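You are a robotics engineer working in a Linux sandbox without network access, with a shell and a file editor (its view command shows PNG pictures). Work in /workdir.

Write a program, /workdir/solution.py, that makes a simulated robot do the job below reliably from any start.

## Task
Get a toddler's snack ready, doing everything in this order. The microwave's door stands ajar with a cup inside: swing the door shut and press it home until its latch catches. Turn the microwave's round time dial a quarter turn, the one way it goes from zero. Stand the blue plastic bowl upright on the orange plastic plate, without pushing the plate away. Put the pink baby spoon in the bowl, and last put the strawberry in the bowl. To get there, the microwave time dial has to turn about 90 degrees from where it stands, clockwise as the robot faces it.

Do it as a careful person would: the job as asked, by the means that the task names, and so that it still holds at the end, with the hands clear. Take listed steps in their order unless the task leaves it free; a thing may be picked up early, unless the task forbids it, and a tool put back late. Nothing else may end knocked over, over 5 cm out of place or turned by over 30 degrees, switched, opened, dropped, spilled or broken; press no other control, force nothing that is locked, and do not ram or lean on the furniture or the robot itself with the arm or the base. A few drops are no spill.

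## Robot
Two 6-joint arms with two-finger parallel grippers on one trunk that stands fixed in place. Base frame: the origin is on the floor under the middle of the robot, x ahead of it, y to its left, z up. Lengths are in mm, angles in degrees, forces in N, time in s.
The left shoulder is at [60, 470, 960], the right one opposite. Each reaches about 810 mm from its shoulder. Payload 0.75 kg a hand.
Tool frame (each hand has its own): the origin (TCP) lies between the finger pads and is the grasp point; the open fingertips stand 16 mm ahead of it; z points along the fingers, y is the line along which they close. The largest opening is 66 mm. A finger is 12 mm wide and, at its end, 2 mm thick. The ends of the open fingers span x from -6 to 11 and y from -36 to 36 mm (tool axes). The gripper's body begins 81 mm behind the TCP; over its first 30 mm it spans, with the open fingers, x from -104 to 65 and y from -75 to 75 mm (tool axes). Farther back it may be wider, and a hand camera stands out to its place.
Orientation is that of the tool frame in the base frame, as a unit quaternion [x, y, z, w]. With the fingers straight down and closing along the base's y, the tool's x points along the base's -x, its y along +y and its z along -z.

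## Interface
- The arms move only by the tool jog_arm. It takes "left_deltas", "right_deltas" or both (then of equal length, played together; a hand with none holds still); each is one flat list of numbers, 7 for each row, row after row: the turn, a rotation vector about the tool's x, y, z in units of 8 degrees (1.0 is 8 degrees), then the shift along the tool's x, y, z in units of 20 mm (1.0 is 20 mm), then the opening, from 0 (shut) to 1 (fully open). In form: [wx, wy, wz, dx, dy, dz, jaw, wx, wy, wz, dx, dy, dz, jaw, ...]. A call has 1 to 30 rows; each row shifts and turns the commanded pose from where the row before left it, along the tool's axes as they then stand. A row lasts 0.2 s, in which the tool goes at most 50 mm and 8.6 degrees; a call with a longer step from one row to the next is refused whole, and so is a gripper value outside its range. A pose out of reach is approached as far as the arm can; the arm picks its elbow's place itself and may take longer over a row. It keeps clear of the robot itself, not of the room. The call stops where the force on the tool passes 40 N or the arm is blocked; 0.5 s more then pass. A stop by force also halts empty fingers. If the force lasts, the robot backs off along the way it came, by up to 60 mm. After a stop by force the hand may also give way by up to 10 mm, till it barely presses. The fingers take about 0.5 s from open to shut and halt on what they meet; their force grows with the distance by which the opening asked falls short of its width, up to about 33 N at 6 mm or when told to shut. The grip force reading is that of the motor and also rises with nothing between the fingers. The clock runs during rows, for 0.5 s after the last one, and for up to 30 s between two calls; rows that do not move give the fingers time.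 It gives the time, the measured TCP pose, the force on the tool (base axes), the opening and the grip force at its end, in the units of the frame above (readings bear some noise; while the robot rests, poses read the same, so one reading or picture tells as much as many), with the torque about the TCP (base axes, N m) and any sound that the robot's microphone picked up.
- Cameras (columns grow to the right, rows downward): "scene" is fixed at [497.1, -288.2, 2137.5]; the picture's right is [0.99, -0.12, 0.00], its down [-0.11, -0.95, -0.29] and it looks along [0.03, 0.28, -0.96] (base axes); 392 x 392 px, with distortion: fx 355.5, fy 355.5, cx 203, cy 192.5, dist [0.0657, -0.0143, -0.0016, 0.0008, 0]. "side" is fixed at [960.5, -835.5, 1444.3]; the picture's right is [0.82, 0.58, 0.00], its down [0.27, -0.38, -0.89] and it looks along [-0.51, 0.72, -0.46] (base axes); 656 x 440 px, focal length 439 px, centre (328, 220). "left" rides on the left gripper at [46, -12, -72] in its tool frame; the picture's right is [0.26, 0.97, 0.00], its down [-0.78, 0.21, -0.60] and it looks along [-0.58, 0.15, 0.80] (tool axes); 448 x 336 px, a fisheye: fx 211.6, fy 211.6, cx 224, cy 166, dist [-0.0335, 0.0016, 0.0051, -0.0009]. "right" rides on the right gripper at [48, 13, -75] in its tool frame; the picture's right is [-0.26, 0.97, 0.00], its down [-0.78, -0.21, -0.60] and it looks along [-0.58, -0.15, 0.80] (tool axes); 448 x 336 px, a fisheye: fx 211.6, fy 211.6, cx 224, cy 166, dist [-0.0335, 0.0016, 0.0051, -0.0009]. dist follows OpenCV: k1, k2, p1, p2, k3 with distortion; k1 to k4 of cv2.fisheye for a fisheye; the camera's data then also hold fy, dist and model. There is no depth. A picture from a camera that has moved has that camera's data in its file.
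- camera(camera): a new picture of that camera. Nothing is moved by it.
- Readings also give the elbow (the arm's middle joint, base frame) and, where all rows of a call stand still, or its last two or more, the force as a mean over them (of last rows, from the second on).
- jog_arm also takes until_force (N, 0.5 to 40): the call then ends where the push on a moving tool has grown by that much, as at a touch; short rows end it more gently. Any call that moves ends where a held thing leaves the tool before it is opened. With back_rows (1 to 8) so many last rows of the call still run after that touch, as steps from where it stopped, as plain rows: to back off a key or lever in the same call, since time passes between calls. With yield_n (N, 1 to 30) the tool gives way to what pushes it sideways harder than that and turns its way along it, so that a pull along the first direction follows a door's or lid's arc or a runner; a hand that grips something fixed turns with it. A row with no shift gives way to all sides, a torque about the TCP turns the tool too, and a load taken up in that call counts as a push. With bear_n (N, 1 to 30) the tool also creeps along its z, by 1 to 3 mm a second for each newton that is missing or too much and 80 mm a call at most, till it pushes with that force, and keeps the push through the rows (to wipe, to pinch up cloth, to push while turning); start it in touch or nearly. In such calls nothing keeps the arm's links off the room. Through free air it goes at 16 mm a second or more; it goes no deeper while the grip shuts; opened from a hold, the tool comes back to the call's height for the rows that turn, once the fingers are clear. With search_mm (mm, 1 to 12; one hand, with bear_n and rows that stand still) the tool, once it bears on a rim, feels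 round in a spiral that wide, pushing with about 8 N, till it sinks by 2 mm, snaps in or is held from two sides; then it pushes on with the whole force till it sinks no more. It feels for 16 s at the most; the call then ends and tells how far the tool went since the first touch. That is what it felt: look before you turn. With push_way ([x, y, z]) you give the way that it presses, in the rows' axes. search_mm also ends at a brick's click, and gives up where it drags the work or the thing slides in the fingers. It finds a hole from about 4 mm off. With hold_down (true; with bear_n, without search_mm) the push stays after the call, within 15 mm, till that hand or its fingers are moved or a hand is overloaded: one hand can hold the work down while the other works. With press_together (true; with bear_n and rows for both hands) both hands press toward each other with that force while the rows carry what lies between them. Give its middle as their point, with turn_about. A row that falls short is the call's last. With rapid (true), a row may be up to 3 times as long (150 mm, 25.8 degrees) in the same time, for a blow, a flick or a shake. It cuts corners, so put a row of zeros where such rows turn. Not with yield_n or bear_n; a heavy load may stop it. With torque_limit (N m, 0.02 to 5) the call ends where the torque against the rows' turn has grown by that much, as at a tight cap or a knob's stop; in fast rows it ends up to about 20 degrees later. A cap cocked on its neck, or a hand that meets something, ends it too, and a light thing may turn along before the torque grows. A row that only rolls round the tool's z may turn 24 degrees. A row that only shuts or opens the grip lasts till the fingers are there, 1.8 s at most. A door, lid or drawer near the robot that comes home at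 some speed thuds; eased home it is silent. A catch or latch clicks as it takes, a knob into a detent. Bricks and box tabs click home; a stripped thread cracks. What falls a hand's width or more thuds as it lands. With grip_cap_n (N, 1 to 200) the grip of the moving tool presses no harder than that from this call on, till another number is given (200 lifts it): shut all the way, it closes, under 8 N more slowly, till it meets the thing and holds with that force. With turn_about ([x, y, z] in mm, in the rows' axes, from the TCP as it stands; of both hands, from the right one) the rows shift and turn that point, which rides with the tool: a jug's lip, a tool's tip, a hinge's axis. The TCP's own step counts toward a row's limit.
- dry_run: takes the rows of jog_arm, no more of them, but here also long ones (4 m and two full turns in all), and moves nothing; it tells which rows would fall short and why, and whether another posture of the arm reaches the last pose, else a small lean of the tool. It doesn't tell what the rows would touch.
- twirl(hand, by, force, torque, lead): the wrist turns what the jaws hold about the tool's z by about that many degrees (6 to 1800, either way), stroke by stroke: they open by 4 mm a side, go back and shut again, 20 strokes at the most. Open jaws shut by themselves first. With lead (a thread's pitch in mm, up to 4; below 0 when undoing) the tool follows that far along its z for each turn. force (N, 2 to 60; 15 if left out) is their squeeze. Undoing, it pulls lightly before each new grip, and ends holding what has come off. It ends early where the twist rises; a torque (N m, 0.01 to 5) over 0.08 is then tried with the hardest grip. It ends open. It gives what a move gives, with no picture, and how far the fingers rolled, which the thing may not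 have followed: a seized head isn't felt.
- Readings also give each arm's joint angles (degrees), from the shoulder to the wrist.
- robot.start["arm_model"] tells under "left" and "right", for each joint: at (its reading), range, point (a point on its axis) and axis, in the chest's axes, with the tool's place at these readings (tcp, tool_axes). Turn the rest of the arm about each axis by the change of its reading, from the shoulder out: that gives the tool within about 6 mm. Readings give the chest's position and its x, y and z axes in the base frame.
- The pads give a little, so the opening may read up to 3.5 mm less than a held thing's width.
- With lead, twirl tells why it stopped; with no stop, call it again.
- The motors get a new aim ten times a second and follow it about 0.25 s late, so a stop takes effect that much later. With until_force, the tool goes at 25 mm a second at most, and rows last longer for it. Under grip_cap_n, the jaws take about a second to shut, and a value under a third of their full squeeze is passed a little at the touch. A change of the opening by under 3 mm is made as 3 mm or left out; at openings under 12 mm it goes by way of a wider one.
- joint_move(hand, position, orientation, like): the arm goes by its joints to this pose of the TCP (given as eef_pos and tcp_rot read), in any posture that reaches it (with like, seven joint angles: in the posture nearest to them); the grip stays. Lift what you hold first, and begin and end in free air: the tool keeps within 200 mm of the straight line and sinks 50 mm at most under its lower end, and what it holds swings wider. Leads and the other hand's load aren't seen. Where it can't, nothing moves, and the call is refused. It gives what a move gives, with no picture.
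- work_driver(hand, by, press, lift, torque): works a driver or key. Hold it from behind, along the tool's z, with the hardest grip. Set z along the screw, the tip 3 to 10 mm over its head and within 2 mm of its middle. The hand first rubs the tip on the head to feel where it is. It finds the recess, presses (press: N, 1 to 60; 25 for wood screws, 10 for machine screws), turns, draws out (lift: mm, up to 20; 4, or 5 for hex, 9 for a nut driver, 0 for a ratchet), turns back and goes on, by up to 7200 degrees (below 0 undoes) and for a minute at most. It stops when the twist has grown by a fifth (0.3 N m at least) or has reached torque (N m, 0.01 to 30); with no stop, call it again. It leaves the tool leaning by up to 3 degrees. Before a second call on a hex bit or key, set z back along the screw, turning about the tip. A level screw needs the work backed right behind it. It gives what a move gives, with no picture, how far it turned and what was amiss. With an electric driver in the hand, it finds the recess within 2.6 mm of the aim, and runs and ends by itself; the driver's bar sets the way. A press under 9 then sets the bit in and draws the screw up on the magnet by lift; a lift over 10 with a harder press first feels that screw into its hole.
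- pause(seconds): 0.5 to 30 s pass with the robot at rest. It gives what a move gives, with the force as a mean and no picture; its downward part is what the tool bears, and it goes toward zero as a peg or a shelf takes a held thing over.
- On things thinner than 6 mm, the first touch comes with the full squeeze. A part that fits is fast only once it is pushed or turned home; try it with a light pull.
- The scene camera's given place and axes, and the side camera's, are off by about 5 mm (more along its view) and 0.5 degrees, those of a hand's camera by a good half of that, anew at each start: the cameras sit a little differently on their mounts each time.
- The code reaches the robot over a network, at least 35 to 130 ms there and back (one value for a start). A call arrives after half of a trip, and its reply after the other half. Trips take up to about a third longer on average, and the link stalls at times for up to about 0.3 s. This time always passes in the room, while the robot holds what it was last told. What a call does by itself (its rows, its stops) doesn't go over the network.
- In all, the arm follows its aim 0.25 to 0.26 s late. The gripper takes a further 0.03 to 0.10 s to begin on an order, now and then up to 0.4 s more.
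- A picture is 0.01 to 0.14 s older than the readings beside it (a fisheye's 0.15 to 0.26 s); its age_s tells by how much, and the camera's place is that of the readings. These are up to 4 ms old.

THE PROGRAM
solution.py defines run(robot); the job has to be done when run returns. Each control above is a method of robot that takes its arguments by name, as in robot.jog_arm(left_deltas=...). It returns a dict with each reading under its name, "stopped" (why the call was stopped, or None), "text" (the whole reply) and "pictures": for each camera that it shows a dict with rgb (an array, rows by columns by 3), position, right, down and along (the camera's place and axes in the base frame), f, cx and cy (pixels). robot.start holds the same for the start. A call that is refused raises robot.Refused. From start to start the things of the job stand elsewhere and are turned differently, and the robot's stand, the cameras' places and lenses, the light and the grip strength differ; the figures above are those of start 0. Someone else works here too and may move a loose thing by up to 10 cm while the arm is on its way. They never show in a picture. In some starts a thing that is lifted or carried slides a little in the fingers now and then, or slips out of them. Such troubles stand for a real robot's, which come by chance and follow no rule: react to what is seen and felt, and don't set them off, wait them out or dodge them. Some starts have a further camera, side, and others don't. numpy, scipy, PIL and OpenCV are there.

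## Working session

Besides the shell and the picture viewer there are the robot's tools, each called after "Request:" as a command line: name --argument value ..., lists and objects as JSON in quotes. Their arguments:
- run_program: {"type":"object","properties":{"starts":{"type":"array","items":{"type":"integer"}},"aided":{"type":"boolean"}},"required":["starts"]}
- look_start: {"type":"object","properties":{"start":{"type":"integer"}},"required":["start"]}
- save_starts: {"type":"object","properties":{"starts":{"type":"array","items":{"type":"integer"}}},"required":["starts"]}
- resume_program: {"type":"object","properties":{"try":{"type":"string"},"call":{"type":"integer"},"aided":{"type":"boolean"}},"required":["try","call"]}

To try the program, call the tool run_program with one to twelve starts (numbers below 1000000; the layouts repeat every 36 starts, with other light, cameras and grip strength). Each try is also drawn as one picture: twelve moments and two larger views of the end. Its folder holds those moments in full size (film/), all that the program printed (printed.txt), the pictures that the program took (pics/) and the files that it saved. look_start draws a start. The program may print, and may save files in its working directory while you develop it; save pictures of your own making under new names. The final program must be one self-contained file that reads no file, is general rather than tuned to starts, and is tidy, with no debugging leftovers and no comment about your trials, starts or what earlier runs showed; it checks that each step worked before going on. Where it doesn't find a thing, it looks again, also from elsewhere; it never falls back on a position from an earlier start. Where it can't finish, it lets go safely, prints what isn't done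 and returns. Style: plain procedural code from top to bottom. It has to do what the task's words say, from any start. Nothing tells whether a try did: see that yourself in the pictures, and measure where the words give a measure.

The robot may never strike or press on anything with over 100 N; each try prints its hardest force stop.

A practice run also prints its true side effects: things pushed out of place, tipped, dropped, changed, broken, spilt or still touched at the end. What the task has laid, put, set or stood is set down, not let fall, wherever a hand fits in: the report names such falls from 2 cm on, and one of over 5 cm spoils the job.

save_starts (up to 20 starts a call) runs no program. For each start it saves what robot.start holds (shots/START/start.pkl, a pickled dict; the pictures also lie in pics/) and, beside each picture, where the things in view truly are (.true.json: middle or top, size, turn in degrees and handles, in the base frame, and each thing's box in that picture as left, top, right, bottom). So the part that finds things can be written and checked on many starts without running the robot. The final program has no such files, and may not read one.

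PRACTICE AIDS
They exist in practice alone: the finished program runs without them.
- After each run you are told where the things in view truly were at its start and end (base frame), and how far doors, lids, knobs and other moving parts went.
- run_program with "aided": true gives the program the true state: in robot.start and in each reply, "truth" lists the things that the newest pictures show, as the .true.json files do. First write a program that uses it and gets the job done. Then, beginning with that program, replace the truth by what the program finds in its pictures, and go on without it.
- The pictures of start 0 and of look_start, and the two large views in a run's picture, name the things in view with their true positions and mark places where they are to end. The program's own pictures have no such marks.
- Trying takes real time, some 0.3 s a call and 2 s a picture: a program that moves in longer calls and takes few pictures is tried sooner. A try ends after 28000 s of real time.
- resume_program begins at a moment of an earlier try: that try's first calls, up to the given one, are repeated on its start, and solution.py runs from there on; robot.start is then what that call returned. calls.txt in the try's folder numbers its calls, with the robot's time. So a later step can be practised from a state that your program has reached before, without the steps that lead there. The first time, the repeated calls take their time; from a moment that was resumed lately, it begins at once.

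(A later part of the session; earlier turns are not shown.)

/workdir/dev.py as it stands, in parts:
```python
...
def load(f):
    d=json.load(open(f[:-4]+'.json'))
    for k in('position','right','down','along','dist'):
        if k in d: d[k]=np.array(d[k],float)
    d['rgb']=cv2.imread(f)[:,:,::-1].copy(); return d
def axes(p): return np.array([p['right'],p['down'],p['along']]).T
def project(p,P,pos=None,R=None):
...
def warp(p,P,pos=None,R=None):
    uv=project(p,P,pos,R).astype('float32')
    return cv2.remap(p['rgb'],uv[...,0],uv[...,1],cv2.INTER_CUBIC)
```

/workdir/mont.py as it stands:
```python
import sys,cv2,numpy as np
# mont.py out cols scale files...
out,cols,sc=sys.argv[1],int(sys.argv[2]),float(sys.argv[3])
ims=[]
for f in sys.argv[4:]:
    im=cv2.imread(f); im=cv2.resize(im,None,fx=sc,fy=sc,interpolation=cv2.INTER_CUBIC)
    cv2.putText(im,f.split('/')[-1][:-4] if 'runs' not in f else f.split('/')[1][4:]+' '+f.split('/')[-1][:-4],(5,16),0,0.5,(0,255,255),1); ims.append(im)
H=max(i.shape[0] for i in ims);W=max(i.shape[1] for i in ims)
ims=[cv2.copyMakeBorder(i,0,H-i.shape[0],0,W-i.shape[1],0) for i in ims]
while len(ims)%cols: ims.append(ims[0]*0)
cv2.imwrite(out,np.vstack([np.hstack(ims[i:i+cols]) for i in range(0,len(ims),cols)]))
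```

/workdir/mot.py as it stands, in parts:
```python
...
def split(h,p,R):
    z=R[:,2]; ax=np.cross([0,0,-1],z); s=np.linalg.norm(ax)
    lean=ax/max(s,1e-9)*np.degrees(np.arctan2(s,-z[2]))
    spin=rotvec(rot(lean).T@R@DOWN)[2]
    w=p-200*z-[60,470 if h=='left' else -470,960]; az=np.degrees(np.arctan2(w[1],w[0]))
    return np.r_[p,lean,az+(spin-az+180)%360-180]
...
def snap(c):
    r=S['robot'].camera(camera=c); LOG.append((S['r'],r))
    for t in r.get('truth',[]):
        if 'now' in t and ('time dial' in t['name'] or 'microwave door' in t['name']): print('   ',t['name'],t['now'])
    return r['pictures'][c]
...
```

```bash
cd /workdir; sed -e 's/the force on the tool passed its limit.*measured one//' -e 's/microwave //' runs/004_start0/printed.txt | grep -v 'time dial' | cut -c1-200 | head -100;  ls runs/004_start0/pics/*left.png | tr '\n' ' ' | sed 's/runs.004_start0.pics.//g'
```

```text
left t 3.8 p [ 399.9  329.8 1121.9] err [-0.1 -0.2  1.9] rot [ 0.1 -0.4  0.2] F [0.8, 0.1, 7.1] w 66.0 0.1 J [42, -27, 0, 126, -64, 43, 76] None []
    door 30.0
left t 7.4 p [ 571.4  482.4 1066.2] err [-1.9 -2.6 -6.8] rot [0.3 1.  0. ] F [-15.0, -5.3, -0.7] w 0.0 26.0 J [-16, 4, 0, 112, 97, 39, -112] None []
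    door 30.0
left t 9.5 p [ 598.6  463.8 1072.8] err [-0.1  1.8 -0.2] rot [ 0.1 -0.3 -0.3] F [-16.1, -1.8, -1.1] w 0.0 25.9 J [-12, 8, 0, 107, 99, 36, -112] None []
left t 11.3 p [ 618.1  447.4 1072.8] err [-0.3 -0.1 -0.2] rot [-0.1  0.2  0.1] F [-15.3, -1.1, -1.9] w 0.0 25.8 J [-9, 10, 0, 103, 98, 33, -110] None []
    door 28.7
left t 13.2 p [ 639.5  435.4 1074.2] err [0.1 0.6 1.2] rot [ 0.1 -0.2 -0.3] F [-17.4, 0.3, -0.8] w 0.0 25.8 J [-5, 13, 0, 100, 102, 26, -111] None []
left t 15.1 p [ 661.8  424.4 1072.1] err [ 0.5  0.4 -0.9] rot [-0.1  0.2  0. ] F [-18.4, 0.7, 0.1] w 0.0 25.5 J [-1, 16, 0, 96, 106, 18, -112] None []
    door 18.5
left t 16.9 p [ 684.9  415.2 1073.3] err [0.8 0.  0.3] rot [ 0.4  0.1 -0.1] F [-16.1, 3.0, 1.6] w 0.0 26.1 J [2, 19, 0, 90, 110, 11, -114] None []
left t 18.5 p [ 707.5  408.9 1073.6] err [-0.2  0.5  0.6] rot [-0.4 -0.1  0.2] F [-15.2, 5.4, 5.8] w 0.0 26.0 J [4, 23, 0, 84, 121, 5, -122] None []
left t 20.1 p [ 726.9  404.6 1072.3] err [ 0.1  0.2 -0.7] rot [0.  0.5 0.1] F [-14.3, 6.7, 6.3] w 0.0 25.7 J [6, 26, 0, 78, 123, -1, -123] None []
    door 3.8
left t 21.6 p [ 739.9  402.7 1073.1] err [-1.5  0.4  0.1] rot [0.1 0.1 0.3] F [-12.7, 5.5, 10.0] w 0.0 25.8 J [7, 29, 0, 74, 115, -5, -114] None []
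    door 0.0
left t 22.9 p [ 746.5  401.1 1073.4] err [ 0.3 -0.7  0.4] rot [ 0.1 -0.  -0.1] F [-30.7, 9.5, 8.0] w 0.0 25.6 J [7, 31, 0, 71, 119, -6, -118] None []
    door -0.0
left t 24.0 p [ 746.7  401.4 1073.7] err [-4.4  0.   0.7] rot [ 0.4  0.4 -0.2] F [-10.5, -1.4, -0.7] w 1.7 5.1 J [8, 31, 0, 71, 121, -7, -120] stopped in row 2 (left hand): ']
    door -0.0
time_s: 24.0
left_eef_pos: [746.7, 401.4, 1073.7]
left_tcp_rot: [0.009, 0.795, -0.003, 0.606]
left_contact_force: [-10.5, -1.4, -0.7]
left_wrist_torque: [0.09, 0.23, 0.27]
left_width: 1.7
left_grip_force: 5.1
left_joint angles: [7.5, 30.8, 0.0, 70.9, 121.3, -7.3, -120.1]
left_elbow: [263.0, 443.2, 1187.1]
right_eef_pos: [300.2, -469.7, 1158.7]
right_tcp_rot: [0.002, 1.0, 0.0, -0.004]
right_contact_force: [0.0, 0.0, -0.7]
right_wrist_torque: [0.03, -0.07, -0.01]
right_width: 66.0
right_grip_force: 0.2
right_joint angles: [0.0, -19.2, 0.0, 90.6, 0.1, 109.1, 0.2]
right_elbow: [18.1, -470.0, 1263.2]
left joints allow a turn about the tool's z of: [60.0, -300.0]
chest position: [-0.6, 0.1, 959.8]
chest axes: [[1.0, -0.0001, 0.0008], [0.0001, 1.0, 0.0], [-0.0008, 0.0, 1.0]]
stops so far: 1, the hardest at 52 N
stopped in row 2 (left hand): the force on the tool passed its limit at 52 N (the re
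left t 25.8 p [ 665.4  421.2 1060.9] err [  4.1  -2.8 -12.1] rot [-0.1  0.8 -1. ] F [20.1, -1.0, -3.1] w 66.0 0.1 J [6, 16, 0, 97, 36, -9, -34] None ['stops so far: 1, the hardest at 52 N']
    door 0.0
left t 28.1 p [ 656.3  254.8 1079.3] err [-4.7  4.8 16.3] rot [ 0.2 -1.5  0.8] F [-15.2, 7.1, -1.3] w 66.0 0.0 J [29, 23, 0, 87, 72, -31, -65] None ['stops so far: 1, the hardest at 52 N']
left t 29.3 p [ 660.8  248.9 1063.4] err [-0.2 -1.1  0.4] rot [-0.1 -0.2 -0.2] F [-17.1, 7.5, -0.7] w 66.0 0.1 J [29, 25, 0, 86, 72, -30, -64] None ['stops so far: 1, the hardest at 52 N']
    door 0.0
left t 32.5 p [ 700.8  257.3 1056.3] err [-20.2 -37.7   3.3] rot [1.5 1.4 4.6] F [15.8, -4.4, -0.2] w 65.7 0.1 J [12, 31, 0, 73, 79, 23, -86] stopped in row 13 (left hand): ']
left t 33.7 p [ 697.5  254.5 1054.4] err [-23.5 -40.5   1.4] rot [ 0.8  1.2 -0.3] F [14.5, -3.7, 2.2] w 65.7 0.2 J [10, 32, 0, 72, 81, 29, -89] stopped in row 3 (left hand): ']
left t 34.9 p [ 697.4  252.7 1054.7] err [-23.6 -42.3   1.7] rot [-0.1  1.1 -3.3] F [0.6, -2.9, 3.4] w 64.0 0.2 J [10, 33, 0, 70, 82, 33, -90] stopped in row 3 (left hand): ']
left t 36.1 p [ 698.4  249.  1053.2] err [-22.6 -46.    0.2] rot [-0.1  1.3 -3.6] F [10.3, -2.7, 3.5] w 65.7 0.1 J [10, 34, 0, 70, 81, 33, -89] stopped in row 4 (left hand): ']
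    door 0.0
left t 41.0 p [ 704.   254.1 1033.3] err [  3.    4.1 -14.7] rot [  1.6   8.5 -18.8] F [23.9, -1.0, -3.7] w 65.7 0.2 J [18, 31, 0, 77, 21, 1, -22] None ['stops so far: 5, the hardest at 52 N']
left t 43.5 p [ 700.1  249.7 1058.3] err [-0.9 -0.3 10.3] rot [-0.1  0.5 -4.6] F [7.8, -1.7, -0.7] w 65.7 0.1 J [25, 31, 0, 78, 72, -21, -67] None ['stops so far: 5, the hardest at 52 N']
left t 44.9 p [ 697.4  252.1 1057.4] err [-3.6  2.1  9.4] rot [-0.1 -0.6  0.2] F [-15.8, 9.0, 1.3] w 65.7 0.0 J [26, 31, 0, 77, 74, -27, -68] None ['stops so far: 5, the hardest at 52 N']
left t 46.1 p [ 701.1  250.7 1049.3] err [0.1 0.7 1.3] rot [-0.3 -0.   0.4] F [-19.8, 9.8, 0.6] w 65.7 0.1 J [26, 33, 0, 76, 75, -27, -68] None ['stops so far: 5, the hardest at 52 N']
    door 0.0
left t 47.4 p [ 720.   247.4 1041.9] err [-1.  -2.6 -1.1] rot [0.  0.1 0. ] F [-20.1, 8.4, 0.4] w 29.7 0.1 J [26, 37, 0, 70, 78, -26, -72] None ['stops so far: 5, the hardest at 52 N']
left t 48.6 p [ 721.2  247.5 1042. ] err [ 0.2 -2.5 -1. ] rot [ 0.2  0.1 -0.3] F [-17.3, 4.2, 2.9] w 29.0 0.0 J [26, 37, 0, 70, 78, -25, -72] None ['stops so far: 5, the hardest at 52 N']
left t 49.8 p [ 721.3  247.4 1041.7] err [ 0.3 -2.6 -1.3] rot [-0.  -0.2 -0.5] F [-8.1, -1.5, 3.1] w 29.0 0.0 J [25, 37, 0, 70, 77, -25, -71] None ['stops so far: 5, the hardest at 52 N']
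left t 51.0 p [ 721.2  247.5 1041.9] err [ 0.2 -2.5 -1.1] rot [ 0.1  0.1 -0.2] F [-4.4, -2.9, 1.8] w 29.4 0.0 J [26, 37, 0, 70, 78, -25, -72] None ['stops so far: 5, the hardest at 52 N']
    door 0.0
left t 52.4 p [ 721.8  247.  1041.5] err [-19.2  -3.    0.5] rot [0.1 0.6 0.1] F [-5.5, 0.0, 1.7] w 28.1 0.2 J [26, 37, 0, 69, 80, -26, -74] stopped in row 2 (left hand): ']
left t 53.8 p [ 721.8  246.6 1041.3] err [-19.2  -3.4   0.3] rot [0.  0.7 0.2] F [-6.9, -1.4, 3.5] w 28.1 0.0 J [26, 37, 0, 69, 81, -26, -75] stopped in row 3 (left hand): ']
left t 55.1 p [ 721.8  246.6 1041.5] err [-19.2  -3.4   0.5] rot [0.  0.8 0.3] F [-4.1, -0.6, 2.1] w 28.1 0.1 J [26, 37, 0, 69, 82, -26, -75] stopped in row 3 (left hand): ']
left t 56.5 p [ 721.8  246.6 1041.6] err [-19.2  -3.4   0.6] rot [0.1 1.1 0.6] F [-2.8, -1.6, 2.6] w 28.1 0.0 J [26, 37, 0, 69, 83, -26, -76] stopped in row 3 (left hand): ']
    door 0.0
left t 58.0 p [ 720.5  246.5 1039.8] err [-4.3 -0.1 -1.8] rot [ 0.1  0.2 -0.3] F [-9.4, 3.1, -1.5] w 29.7 0.1 J [26, 37, 0, 69, 82, -26, -76] None ['stops so far: 9, the hardest at 52 N']
    door 0.0
left t 59.5 p [ 721.2  246.3 1040.7] err [-2.3 -0.2  0.9] rot [-0.   0.2  0. ] F [-29.9, 11.9, -1.4] w 29.0 0.1 J [26, 37, 0, 69, 83, -26, -77] None ['stops so far: 9, the hardest at 52 N']
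    door 0.0
left t 60.7 p [ 721.6  246.  1040.4] err [-2.6 -0.3 -0.3] rot [-0.1  0.2  0.3] F [-7.6, 2.2, 0.6] w 28.7 0.1 J [26, 37, 0, 68, 84, -26, -78] stopped in row 3 (left hand): ']
    door 0.0
left t 62.1 p [ 721.6  246.  1040.6] err [-3.   0.   0.2] rot [-0.   0.3  0. ] F [-27.3, 8.7, -0.6] w 28.7 0.1 J [26, 37, 0, 68, 85, -26, -79] None ['stops so far: 10, the hardest at 52 N']
    door 0.0
left t 63.4 p [ 721.6  246.  1040.8] err [-3.   0.   0.2] rot [0.  0.2 0.3] F [-7.5, 1.2, 0.6] w 28.7 0.1 J [26, 37, 0, 68, 86, -26, -80] stopped in row 3 (left hand): ']
    door 0.0
left t 65.3 p [ 720.9  244.4 1040.6] err [-0.7 -1.6 -0.2] rot [-0.2  0.2 -0.1] F [-3.4, 1.9, -0.3] w 0.0 26.0 J [26, 37, 0, 68, 87, -26, -80] None ['stops so far: 11, the hardest at 52 N']
    door 0.0
left t 69.0 p [ 721.8  244.2 1043.7] err [ 0.9 -0.2  3.1] rot [-0.  -0.6 -0.2] F [8.0, -2.9, 1.6] w 0.0 25.7 J [26, 37, 0, 69, 77, -26, -116] None ['stops so far: 11, the hardest at 52 N']
    door 0.0
left t 72.5 p [ 721.3  245.8 1040. ] err [-0.5  1.6 -3.7] rot [0.4 0.4 0. ] F [-3.4, 2.2, -0.3] w 0.0 25.5 J [26, 37, 0, 70, 79, -26, -163] None ['stops so far: 11, the hardest at 52 N']
    door 0.0
    door 0.0
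left t 74.4 p [ 721.4  245.7 1040.5] err [ 0.1 -0.1  0.5] rot [-0.1 -0.1  0. ] F [0.6, -0.5, 0.1] w 25.1 0.0 J [26, 37, 0, 70, 79, -26, -163] None ['stops so far: 11, the hardest at 52 N']
    door 0.0
left t 75.9 p [ 684.7  249.3 1048.7] err [  3.7  -0.7 -14.3] rot [0.6 1.2 0. ] F [21.9, -10.0, -3.3] w 65.7 0.0 J [27, 30, 0, 80, 76, -28, -160] None ['stops so far: 11, the hardest at 52 N']
left t 79.8 p [ 680.3  250.3 1062.5] err [-0.7  0.3 -0.5] rot [0.4 0.1 0. ] F [18.1, -7.4, -4.6] w 65.7 0.0 J [28, 28, 0, 81, 75, -28, -68] None ['stops so far: 11, the hardest at 52 N']
    door 0.0
000_left.png 002_left.png 005_left.png 008_left.png 012_left.png 017_left.png 019_left.png 021_left.png 024_left.png 026_left.png 030_left.png 036_left.png 043_left.png 048_left.png 054_left.png 057_left.png 059_left.png 061_left.png 063_left.png 066_left.png 068_left.png 071_left.png 073_left.png 077_left.png 081_left.png 
```

```bash
cd /workdir; P=runs/004_start0/pics; python3 mont.py pics/m.png 4 1.1 $P/{005,012,019,026,030,036,043,048,054,063,068,073}_left.png; python3 - <<'E'
import pickle,cv2,numpy as np
im=cv2.imread('/workdir/pics/m.png'); cv2.imwrite('/workdir/pics/m.png',((im/255.)**.65*255).astype('uint8'))
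L=pickle.load(open('/workdir/runs/004_start0/log.pkl','rb'))
ks=set()
for a,b in L: ks|=set(a.keys())
print(ks)
E
grep -i -c -E 'click|sound|heard' runs/004_start0/printed.txt
```

```text
{'time_s', 'right_tcp_rot', "left joints allow a turn about the tool's z of", 'chest position', 'left_width', 'stops so far', 'right_elbow', 'right_contact_force', 'left_eef_pos', 'left_elbow', 'truth', 'right_eef_pos', 'left_mean force', 'right_width', 'left_joint angles', 'right_mean force', 'left_contact_force', 'right_joint angles', 'stopped in row 4 (left hand)', 'right_wrist_torque', 'left_wrist_torque', 'stopped', 'left_tcp_rot', 'stopped in row 2 (left hand)', 'chest axes', 'text', 'stopped in row 3 (left hand)', 'pictures', 'left_grip_force', 'right_grip_force'}
0
```

View /workdir/pics/m.png

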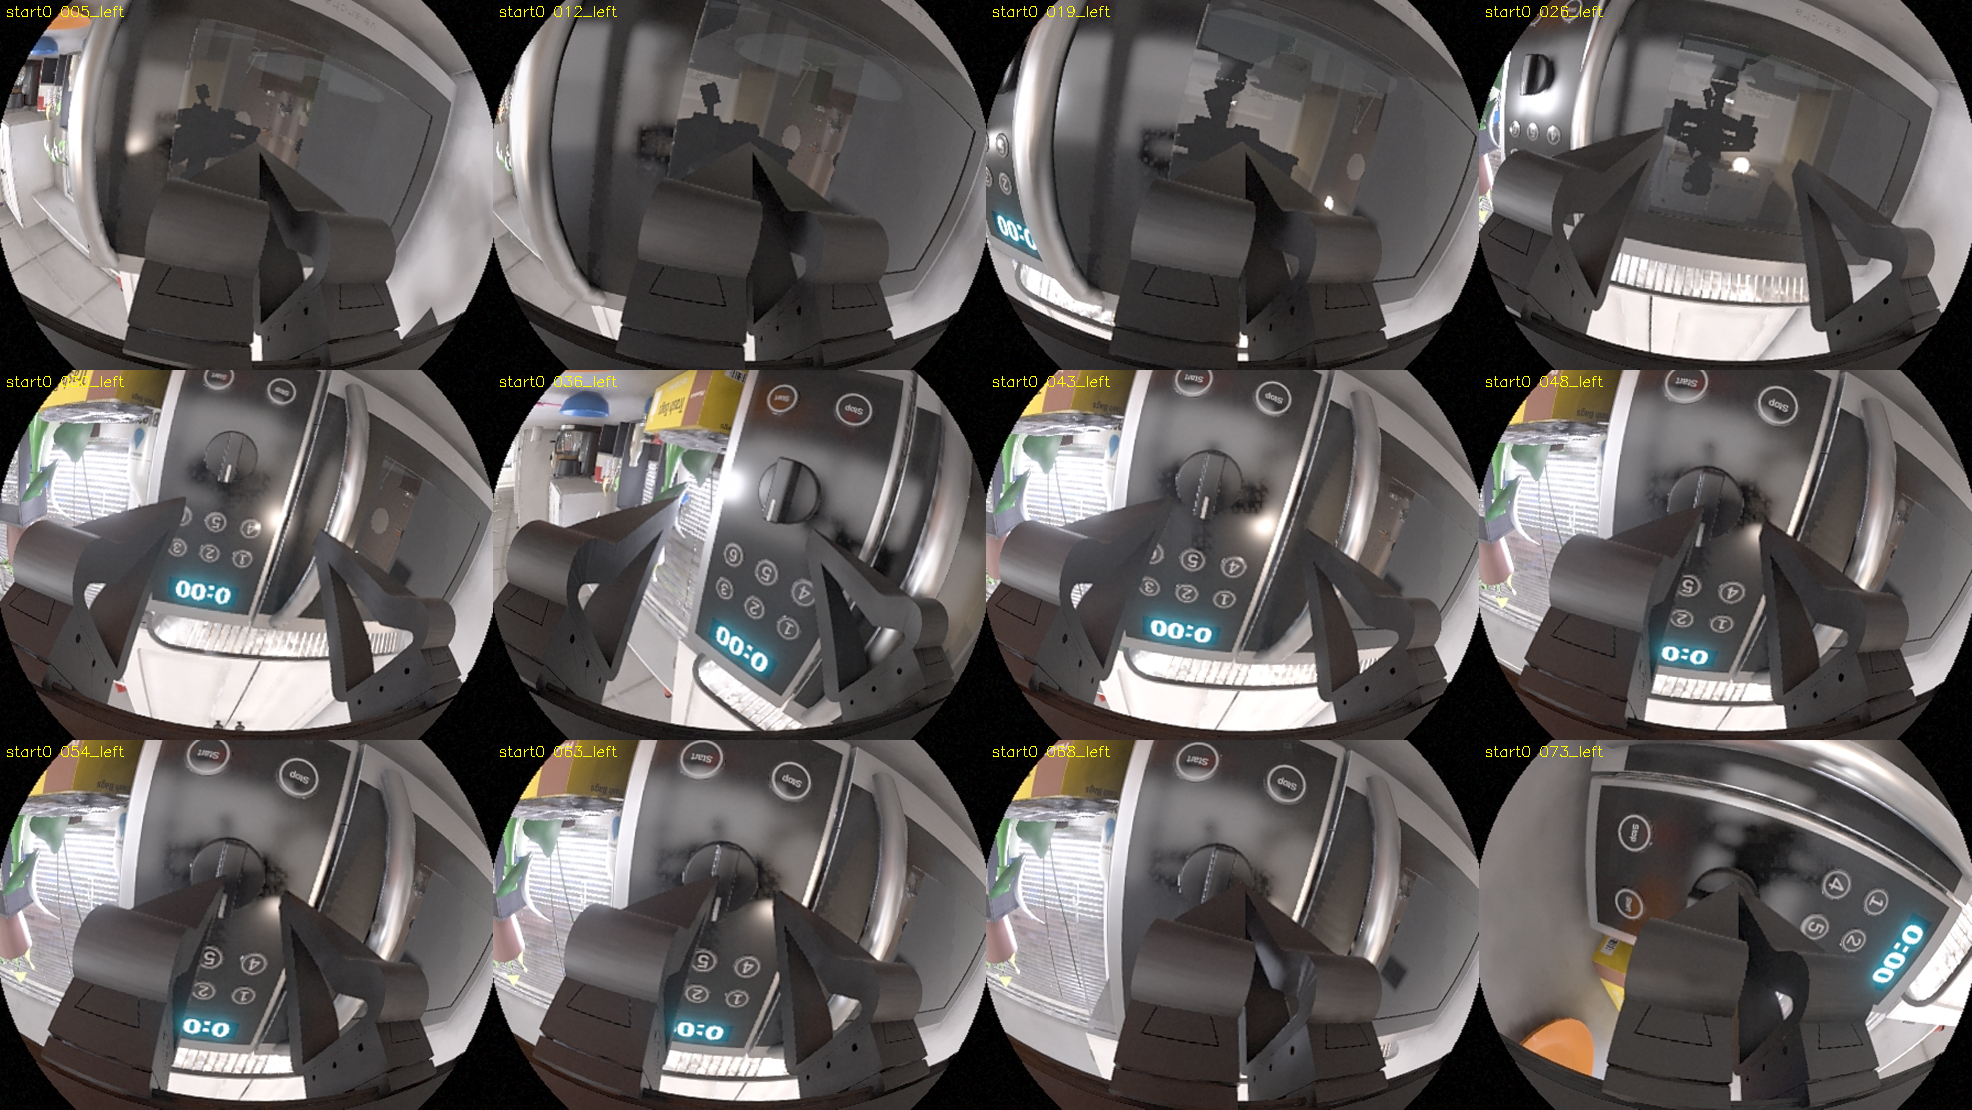

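```bash
cd /workdir; cat > t2.py <<'E'
from dev import *
import sys
K=np.array([[30,87],[0,87],[-30,87],[30,57],[0,57],[-30,57],[25.5,-63],[-25.5,-63]],float)
D=np.array([755.,250,1033])
KP=np.c_[np.zeros(8),K]+D
Y,Z=np.meshgrid(np.arange(90,-90,-.5),np.arange(170,-120,-.5))
G=np.stack([0*Y,Y,Z],-1)+D
def ring(r):
    y,x=np.mgrid[-32:33,-32:33]*.5; q=np.hypot(x,y)
    k=np.exp(-(q-r)**2/2)-.5*np.exp(-(q-r-2.2)**2/2)-.5*np.exp(-(q-r+2.2)**2/2); return (k-k.mean()).astype('float32')
ims=[]
def fit(p):
    pos=p['position'];R=axes(p)
    best=[]
    idx=np.c_[(170-K[:,1])*2,(90-K[:,0])*2].astype(int)
    for dx in range(-30,31,4):
      for ry in(-2,2):
       for rx in(-3,0,3):
        Q=Rot.from_rotvec(np.radians([rx,ry,0])).as_matrix()@R
        im=warp(p,G,pos+[dx,0,0],Q); g=np.log(im.mean(2).astype('float32')+15)
        a=cv2.filter2D(g,-1,ring(8.3));b=cv2.filter2D(g,-1,ring(10))
        S=sum(np.roll(a if i<6 else b,(290-idx[i,0],180-idx[i,1]),(0,1)) for i in range(8))[230:350,120:240]
        o=np.array(np.unravel_index(S.argmax(),S.shape))-60
        best.append((S.max(),dx,ry,rx,o[0],o[1]))
    _,dx,ry,rx,o0,o1=max(best)
    pos=pos+[dx,o1*.5,o0*.5]; R=Rot.from_rotvec(np.radians([rx,ry,0])).as_matrix()@R
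    for it in range(3):
        im=warp(p,G,pos,R); g=np.log(im.mean(2).astype('float32')+15)
        a=cv2.filter2D(g,-1,ring(8.3));b=cv2.filter2D(g,-1,ring(10))
        pts=[];sc=[]
        for i in range(8):
            c=idx[i]; w=(a if i<6 else b)[c[0]-8:c[0]+9,c[1]-8:c[1]+9]; m=np.array(np.unravel_index(w.argmax(),w.shape))-8+c
            pts.append(G[m[0],m[1]]); sc.append(w.max())
        uv=project(p,np.array(pts),pos,R); sc=np.array(sc); ok=sc>.35*np.sort(sc)[-3]
        f=lambda x:np.r_[(project(p,KP[ok],p['position']+x[:3],Rot.from_rotvec(np.radians(x[3:])).as_matrix()@axes(p))-uv[ok]).ravel()/.3,x[:3]/30,x[3:]/10]
        s=least_squares(f,np.r_[pos-p['position'],0,0,0],loss='cauchy'); x=s.x; pos=p['position']+x[:3];R=Rot.from_rotvec(np.radians(x[3:])).as_matrix()@axes(p)
    t=np.array([[0.26,0.97,0],[-.78,.21,-.6],[-.58,.15,.8]])@-np.array([46,-12,-72.])
    print(p['position'],x,sc.round(),'rms %.2f'%(s.fun[:-6].std()*.3),'tcp',pos+R@t,'err',pos+R@t-p['position']-axes(p)@t)
    return pos,R
if __name__=='__main__':
  out={}
  for n in('030','036','043','048','054','068','073','081'):
    p=load(f'runs/004_start0/pics/{n}_left.png'); print(n,end=' ')
    pos,R=fit(p); out[n]=(pos,R)
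    ims.append(warp(p,G,pos,R))
  pickle.dump(out,open('pp.pkl','wb'))
  cv2.imwrite('pics/m.png',((np.hstack(ims[:5])[:,:,::-1]/255.)**.6*255).astype('uint8'))
E
python3 t2.py; python3 - <<'E'
import pickle
L=pickle.load(open('/workdir/runs/004_start0/log.pkl','rb'))
for a,b in L[4:9]:
    print([t for t in b['truth'] if 'microwave door' in t['name']], a['text'][-200:].split('\n')[-2:], b['text'])
E
```

```text
030 [ 581.1  236.1 1030.6] [-12.1   7.3  -3.2   0.7   1.4   2.5] [181. 149. 112. 128. 169.  72. 293. 177.] rms 0.33 tcp [ 648.   258.4 1058.6] err [-11.9  10.4  -5. ]
036 [ 629.7  295.7 1028.8] [-8.7 14.3 -1.5  0.3 -1.2  1.8] [169. 172. 177. 137. 187. 194. 311. 298.] rms 0.19 tcp [ 689.7  264.7 1052.9] err [-7.8 16.4 -0.3]
043 [ 621.5  237.2 1016.6] [-11.6   8.5  -4.7   0.6   1.2   2.1] [189. 171. 123. 201. 189.  78. 270. 148.] rms 0.29 tcp [ 688.8  260.8 1043.2] err [-11.4  11.   -6.2]
048 [ 641.2  235.3 1008.8] [-12.    8.8  -5.8   0.6   0.8   2. ] [198. 180.  14. 223. 139.  10. 256. 147.] rms 0.56 tcp [ 708.1  258.  1034.8] err [-12.   11.2  -6.7]
054 [ 641.3  232.9 1010.3] [-12.2   8.5  -3.1   0.6   1.5   2.1] [197. 155.  23. 206. 133.  11. 245. 178.] rms 0.64 tcp [ 708.7  256.7 1036.6] err [-11.9  11.1  -5.1]
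068 [ 640.2  230.9 1010.8] [-10.8  12.8   3.6  -0.5   4.5   0.4] [ 34.  14.  30.  41.   3.  10. 278. 205.] rms 1.66 tcp [ 711.3  257.4 1037.6] err [-8.9 13.6 -2.8]
073 [ 647.6  291.8 1041.7] [-11.8  20.7  -4.2   0.5  -0.    1.6] [180. 197.   4. 203. 190.  12. 359. 335.] rms 0.26 tcp [ 710.1  268.8 1035.6] err [-10.5  22.9  -4.5]
081 [ 600.5  237.7 1029.7] [-10.6   8.1  -4.7   0.6   0.9   2.3] [180. 155. 114. 154. 183.  65. 290. 165.] rms 0.43 tcp [ 668.7  260.5 1056.7] err [-10.6  10.9  -5.8]
[{'name': 'microwave door', 'centre': [754.0, 484.0, 1067.0], 'handles': [[694.0, 338.0, 1067.0]], 'moves': 'turns', 'axis': [0.0, 0.0, -1.0], 'pivot': [759.0, 681.0, 927.0], 'now': 3.8, 'shut_open': [0.0, 88.0]}] ['chest position: [-0.1, -0.1, 960.0]', 'chest axes: [[1.0, 0.0, 0.0], [0.0, 1.0, 0.0], [0.0, 0.0, 1.0]]'] taken
[{'name': 'microwave door', 'centre': [767.0, 484.0, 1067.0], 'handles': [[717.0, 335.0, 1067.0]], 'moves': 'turns', 'axis': [0.0, 0.0, -1.0], 'pivot': [759.0, 681.0, 927.0], 'now': 0.0, 'shut_open': [0.0, 88.0]}] ['chest position: [-0.2, -0.0, 960.0]', 'chest axes: [[1.0, -0.0001, 0.0002], [0.0001, 1.0, -0.0001], [-0.0002, 0.0001, 1.0]]'] taken
[{'name': 'microwave door', 'centre': [767.0, 484.0, 1067.0], 'handles': [[717.0, 335.0, 1067.0]], 'moves': 'turns', 'axis': [0.0, 0.0, -1.0], 'pivot': [759.0, 681.0, 927.0], 'now': -0.0, 'shut_open': [0.0, 88.0]}] ['chest position: [-0.6, 0.2, 959.8]', 'chest axes: [[1.0, 0.0, 0.0007], [0.0, 1.0, -0.0001], [-0.0007, 0.0001, 1.0]]'] taken
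[{'name': 'microwave door', 'centre': [767.0, 484.0, 1067.0], 'handles': [[717.0, 335.0, 1067.0]], 'moves': 'turns', 'axis': [0.0, 0.0, -1.0], 'pivot': [759.0, 681.0, 927.0], 'now': -0.0, 'shut_open': [0.0, 88.0]}] ['stops so far: 1, the hardest at 52 N', 'stopped in row 2 (left hand): the force on the tool passed its limit at 52 N (the readings are from after the stop); the commanded pose is now the measured one'] taken
[{'name': 'microwave door', 'centre': [767.0, 484.0, 1067.0], 'handles': [[717.0, 335.0, 1067.0]], 'moves': 'turns', 'axis': [0.0, 0.0, -1.0], 'pivot': [759.0, 681.0, 927.0], 'now': 0.0, 'shut_open': [0.0, 88.0]}] ['chest axes: [[1.0, 0.0, 0.0], [0.0, 1.0, 0.0], [0.0, 0.0, 1.0]]', 'stops so far: 1, the hardest at 52 N'] taken
```

View /workdir/pics/m.png

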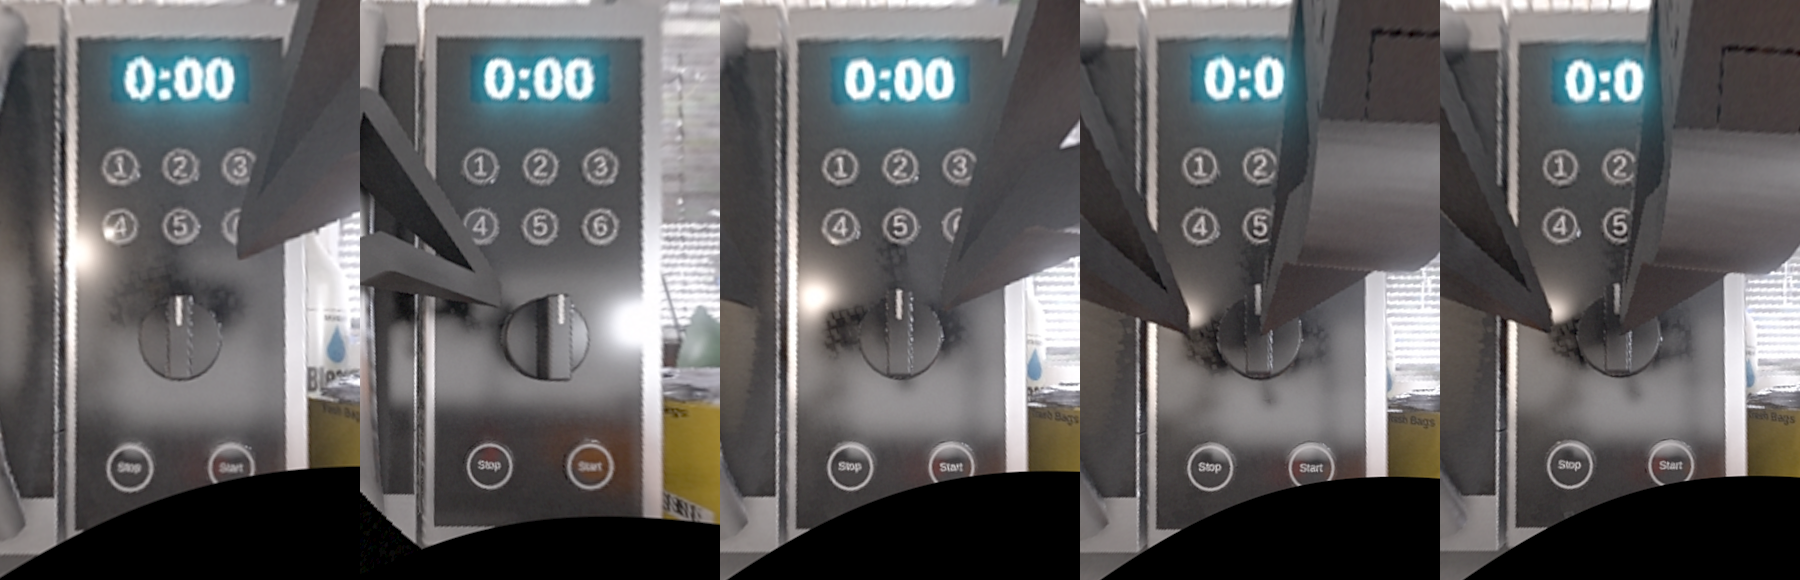

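```bash
cd /workdir; cat > t3.py <<'E'
from dev import *
ims=[]
for n in range(0,9):
    s=pickle.load(open(f'shots/{n}/start.pkl','rb'))
    for h in('left','right'):
        p=s['pictures'][h]; R=Rot.from_quat(s[h+'_tcp_rot']).as_matrix(); t=np.array(s[h+'_eef_pos'])
        print(n,h,R.T@(p['position']-t),(R.T@p['along']*100),p['f'],p['cx'],p['cy'],p['rgb'].shape)
        im=cv2.resize(p['rgb'][:,:,::-1],None,fx=3,fy=3,interpolation=cv2.INTER_CUBIC)
        for P in[(11,33,16),(11,-33,16),(-6,33,16),(-6,-33,16)]:
            u=(project(p,t+R@P)+.5)*3; cv2.circle(im,(int(u[0]),int(u[1])),3,(0,0,255),-1)
        if n<6: ims.append(im[250:600,380:1010])
cv2.imwrite('pics/m.png',np.vstack([np.hstack(ims[i:i+3]) for i in range(0,12,3)]))
E
python3 t3.py
```

```text
0 left [ 47.  -13.  -72.5] [-57.6  15.3  80.3] 211.6 224.0 166.0 (336, 448, 3)
0 right [ 47.2  12.6 -74.2] [-57.7 -15.3  80.3] 211.6 224.0 166.0 (336, 448, 3)
1 left [ 47.4 -12.5 -75. ] [-57.6  15.1  80.3] 211.6 224.0 166.0 (336, 448, 3)
1 right [ 48.8  13.3 -74.5] [-57.5 -15.4  80.3] 211.6 224.0 166.0 (336, 448, 3)
2 left [ 47.3 -12.4 -75.2] [-57.6  15.4  80.3] 211.6 224.0 166.0 (336, 448, 3)
2 right [ 49.3  13.2 -74.2] [-57.6 -15.3  80.3] 211.6 224.0 166.0 (336, 448, 3)
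3 left [ 48.7 -12.3 -75.2] [-57.4  15.3  80.4] 211.6 224.0 166.0 (336, 448, 3)
3 right [ 48.3  12.1 -73.8] [-57.7 -15.4  80.2] 211.6 224.0 166.0 (336, 448, 3)
4 left [ 49.  -12.4 -75. ] [-57.9  15.3  80.1] 211.6 224.0 166.0 (336, 448, 3)
4 right [ 48.1  11.7 -74.2] [-57.8 -15.4  80.2] 211.6 224.0 166.0 (336, 448, 3)
5 left [ 47.8 -13.3 -75.1] [-57.8  15.3  80.1] 211.6 224.0 166.0 (336, 448, 3)
5 right [ 48.3  13.9 -73.8] [-57.7 -15.2  80.2] 211.6 224.0 166.0 (336, 448, 3)
6 left [ 47.8 -13.4 -75. ] [-57.5  15.4  80.4] 211.6 224.0 166.0 (336, 448, 3)
6 right [ 48.4  13.6 -74.3] [-57.6 -15.2  80.3] 211.6 224.0 166.0 (336, 448, 3)
7 left [ 48.1 -13.4 -74.7] [-57.7  15.3  80.2] 211.6 224.0 166.0 (336, 448, 3)
7 right [ 48.   13.4 -74.2] [-57.7 -15.3  80.2] 211.6 224.0 166.0 (336, 448, 3)
8 left [ 48.  -12.3 -75.1] [-57.7  15.4  80.2] 211.6 224.0 166.0 (336, 448, 3)
8 right [ 49.2  12.3 -74.1] [-57.7 -15.1  80.2] 211.6 224.0 166.0 (336, 448, 3)
```

View /workdir/pics/m.png

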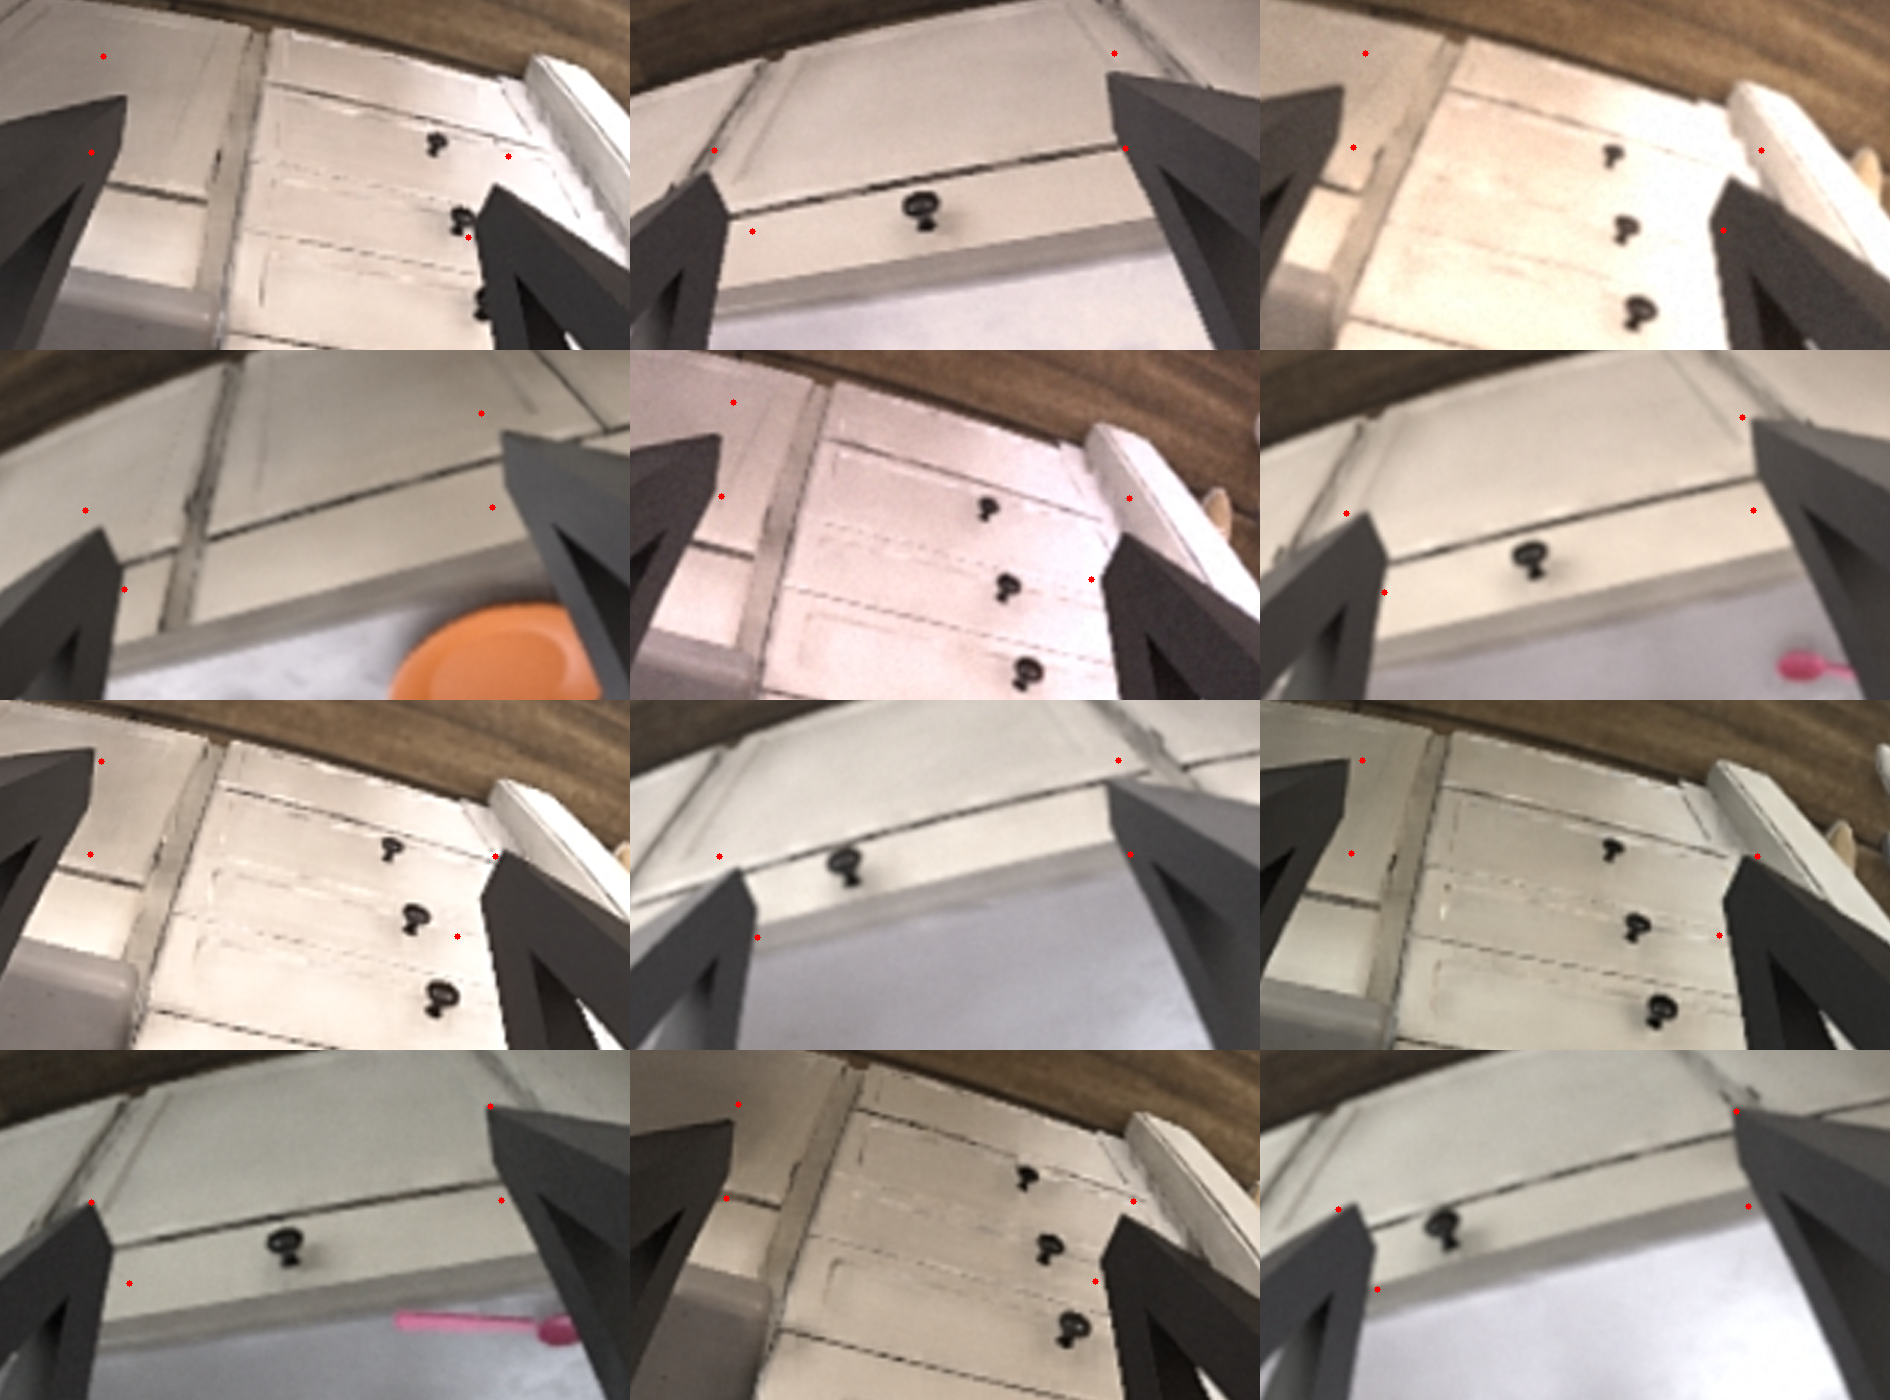

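```bash
cd /workdir; cat > t4.py <<'E'
from dev import *
from scipy.ndimage import map_coordinates, gaussian_filter
from scipy.optimize import minimize
data=[]
for n in range(36):
    if not os.path.exists(f'shots/{n}/start.pkl'): continue
    s=pickle.load(open(f'shots/{n}/start.pkl','rb'))
    for h in('left','right'):
        p=s['pictures'][h]; R=Rot.from_quat(s[h+'_tcp_rot']).as_matrix(); t=np.array(s[h+'_eef_pos'])
        g=np.log(p['rgb'].mean(2)+20.)
        data.append(dict(n=n,h=h,p=p,R=R.T@axes(p),t=R.T@(p['position']-t),g=gaussian_filter(g,1.0),w=s[h+'_width']))
for h in('left','right'): print(h,np.mean([d['t'] for d in data if d['h']==h],0))
def outline(m,w=66):
    A=np.array([m[0],m[1],16]);B=np.array([m[2],0,16]);C=B+[m[3],0,-40];E=A+[m[4],m[5],-25]
    segs=[]
    for s in(1,-1):
        f=lambda P:(P+[0,w/2,0])*[1,s,1]
        for a,b,n in((E,A,12),(A,B,8),(B,C,14)):
            u=np.linspace(.1,.9,n)[:,None]; segs.append((f(a)+(f(b)-f(a))*u,(f(b)-f(a))*s*np.ones((n,1))))
    return np.vstack([s[0] for s in segs]),np.vstack([s[1] for s in segs])
def normals(d,P,T):
    u=project(d['p'],P,d['t'],d['R']);v=project(d['p'],P+T*.01,d['t'],d['R'])-u; v/=np.linalg.norm(v,axis=1)[:,None]; return np.c_[-v[:,1],v[:,0]]
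def score(d,P,N,o):
    u=project(d['p'],P,d['t']+o[...,None,:],d['R'])
    a=map_coordinates(d['g'],(u+N)[...,::-1].reshape(-1,2).T,order=1);b=map_coordinates(d['g'],(u-N)[...,::-1].reshape(-1,2).T,order=1)
    return (a-b).reshape(u.shape[:-1]).mean(-1)
m=np.array([6,1,-6,-8,8,15.])
G=np.stack(np.meshgrid(*[np.arange(-12,12.1,1.5)]*3),-1).reshape(-1,3)
for it in range(5):
    P,T=outline(m); obs=[]
    for d in data:
        N=normals(d,P,T)
        if it<2: o=G[score(d,P,N,G).argmax()]
        else: o=d['o']
        r=minimize(lambda x:-score(d,P,N,x),o,method='Nelder-Mead',options=dict(initial_simplex=o+np.r_[np.zeros((1,3)),np.eye(3)],xatol=.05)); d['o']=r.x; d['s']=-r.fun
        u=project(d['p'],P,d['t']+d['o'],d['R']); ss=np.arange(-6,6.01,.1)
        q=u[:,None]+N[:,None]*ss[None,:,None]; pr=map_coordinates(d['g'],q[...,::-1].reshape(-1,2).T,order=3).reshape(len(u),-1)
        pr=np.exp(pr); k=np.gradient(pr,axis=1).argmax(1); obs.append((u+N*ss[k][:,None],N))
    def res(x):
        P,T=outline(x[:6]); O=x[6:].reshape(-1,3)
        return np.concatenate([((project(d['p'],P,d['t']+o,d['R'])-u)*N).sum(1) for d,o,(u,N) in zip(data,O,obs)]+[O.ravel()/5])
    import scipy.sparse as sp
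    nP=len(P); J=sp.lil_matrix((len(data)*(nP+3),6+3*len(data)))
    J[:len(data)*nP,:6]=1
    for i in range(len(data)): J[i*nP:(i+1)*nP,6+3*i:9+3*i]=1; J[len(data)*nP+3*i:len(data)*nP+3*i+3,6+3*i:9+3*i]=1
    s=least_squares(res,np.r_[m,np.ravel([d['o'] for d in data])],loss='soft_l1',f_scale=.5,jac_sparsity=J,max_nfev=30); m=s.x[:6]; O=s.x[6:].reshape(-1,3)
    for d,o in zip(data,O): d['o']=o
    print(m,np.median(abs(s.fun)),O.mean(0),O.std(0),np.min([d['s'] for d in data]))
print([ (d['n'],d['h'][0],d['o'].round(1).tolist()) for d in data[:6]])
print('cam axes std',np.std([d['R'].T@d['o'] for d in data],0),np.abs([d['R'].T@d['o'] for d in data]).max(0))
ims=[]
for d in data[:12]:
    im=cv2.resize(d['p']['rgb'][:,:,::-1],None,fx=3,fy=3,interpolation=cv2.INTER_CUBIC)
    for u in (project(d['p'],outline(m)[0],d['t']+d['o'],d['R'])+.5)*3: cv2.circle(im,(int(u[0]),int(u[1])),2,(0,0,255),-1)
    ims.append(im[250:650,300:1100])
cv2.imwrite('pics/m.png',np.vstack([np.hstack(ims[i:i+2]) for i in range(0,4,2)]))
E
time python3 t4.py
```

```text
left [ 48.1 -12.9 -75. ]
right [ 48.2  12.9 -74.3]
[ 9.2 -0.7 -1.4 -7.6 11.2  2.1] 0.8526104618547812 [ 0.3 -0.1  1.3] [2.9 2.5 4.7] 0.1610627100875834
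[  9.7  -1.2  -1.6  -7.3   7.4 -17. ] 0.4590188317122551 [0.1 0.3 0.8] [2.4 2.2 3.3] 0.24747684887078703
[  9.5  -1.2  -1.9  -7.1   5.8 -20.1] 0.7349013982297352 [-0.1  0.3  0.7] [2.3 2.2 3.4] 0.17935191101427161
[  8.9  -1.1  -1.9  -7.1   5.  -24.2] 0.7462122107027428 [-0.1  0.3  0.7] [2.4 2.2 3.4] 0.18045819931998508
[  8.4  -1.1  -1.9  -7.1   3.6 -31.1] 0.7608571485699067 [-0.1  0.3  0.8] [2.4 2.2 3.4] 0.17796317788643864
[(0, 'l', [6.1, -3.2, -6.6]), (0, 'r', [0.5, 1.5, 3.4]), (1, 'l', [3.9, 3.3, 0.5]), (1, 'r', [0.7, -2.6, 3.4]), (2, 'l', [1.8, 0.8, 4.3]), (2, 'r', [-0.3, -2.5, -1.9])]
cam axes std [2.  2.2 3.6] [ 6.   5.3 11.2]
real	0m10.118s
user	0m9.582s
sys	0m0.693s
```

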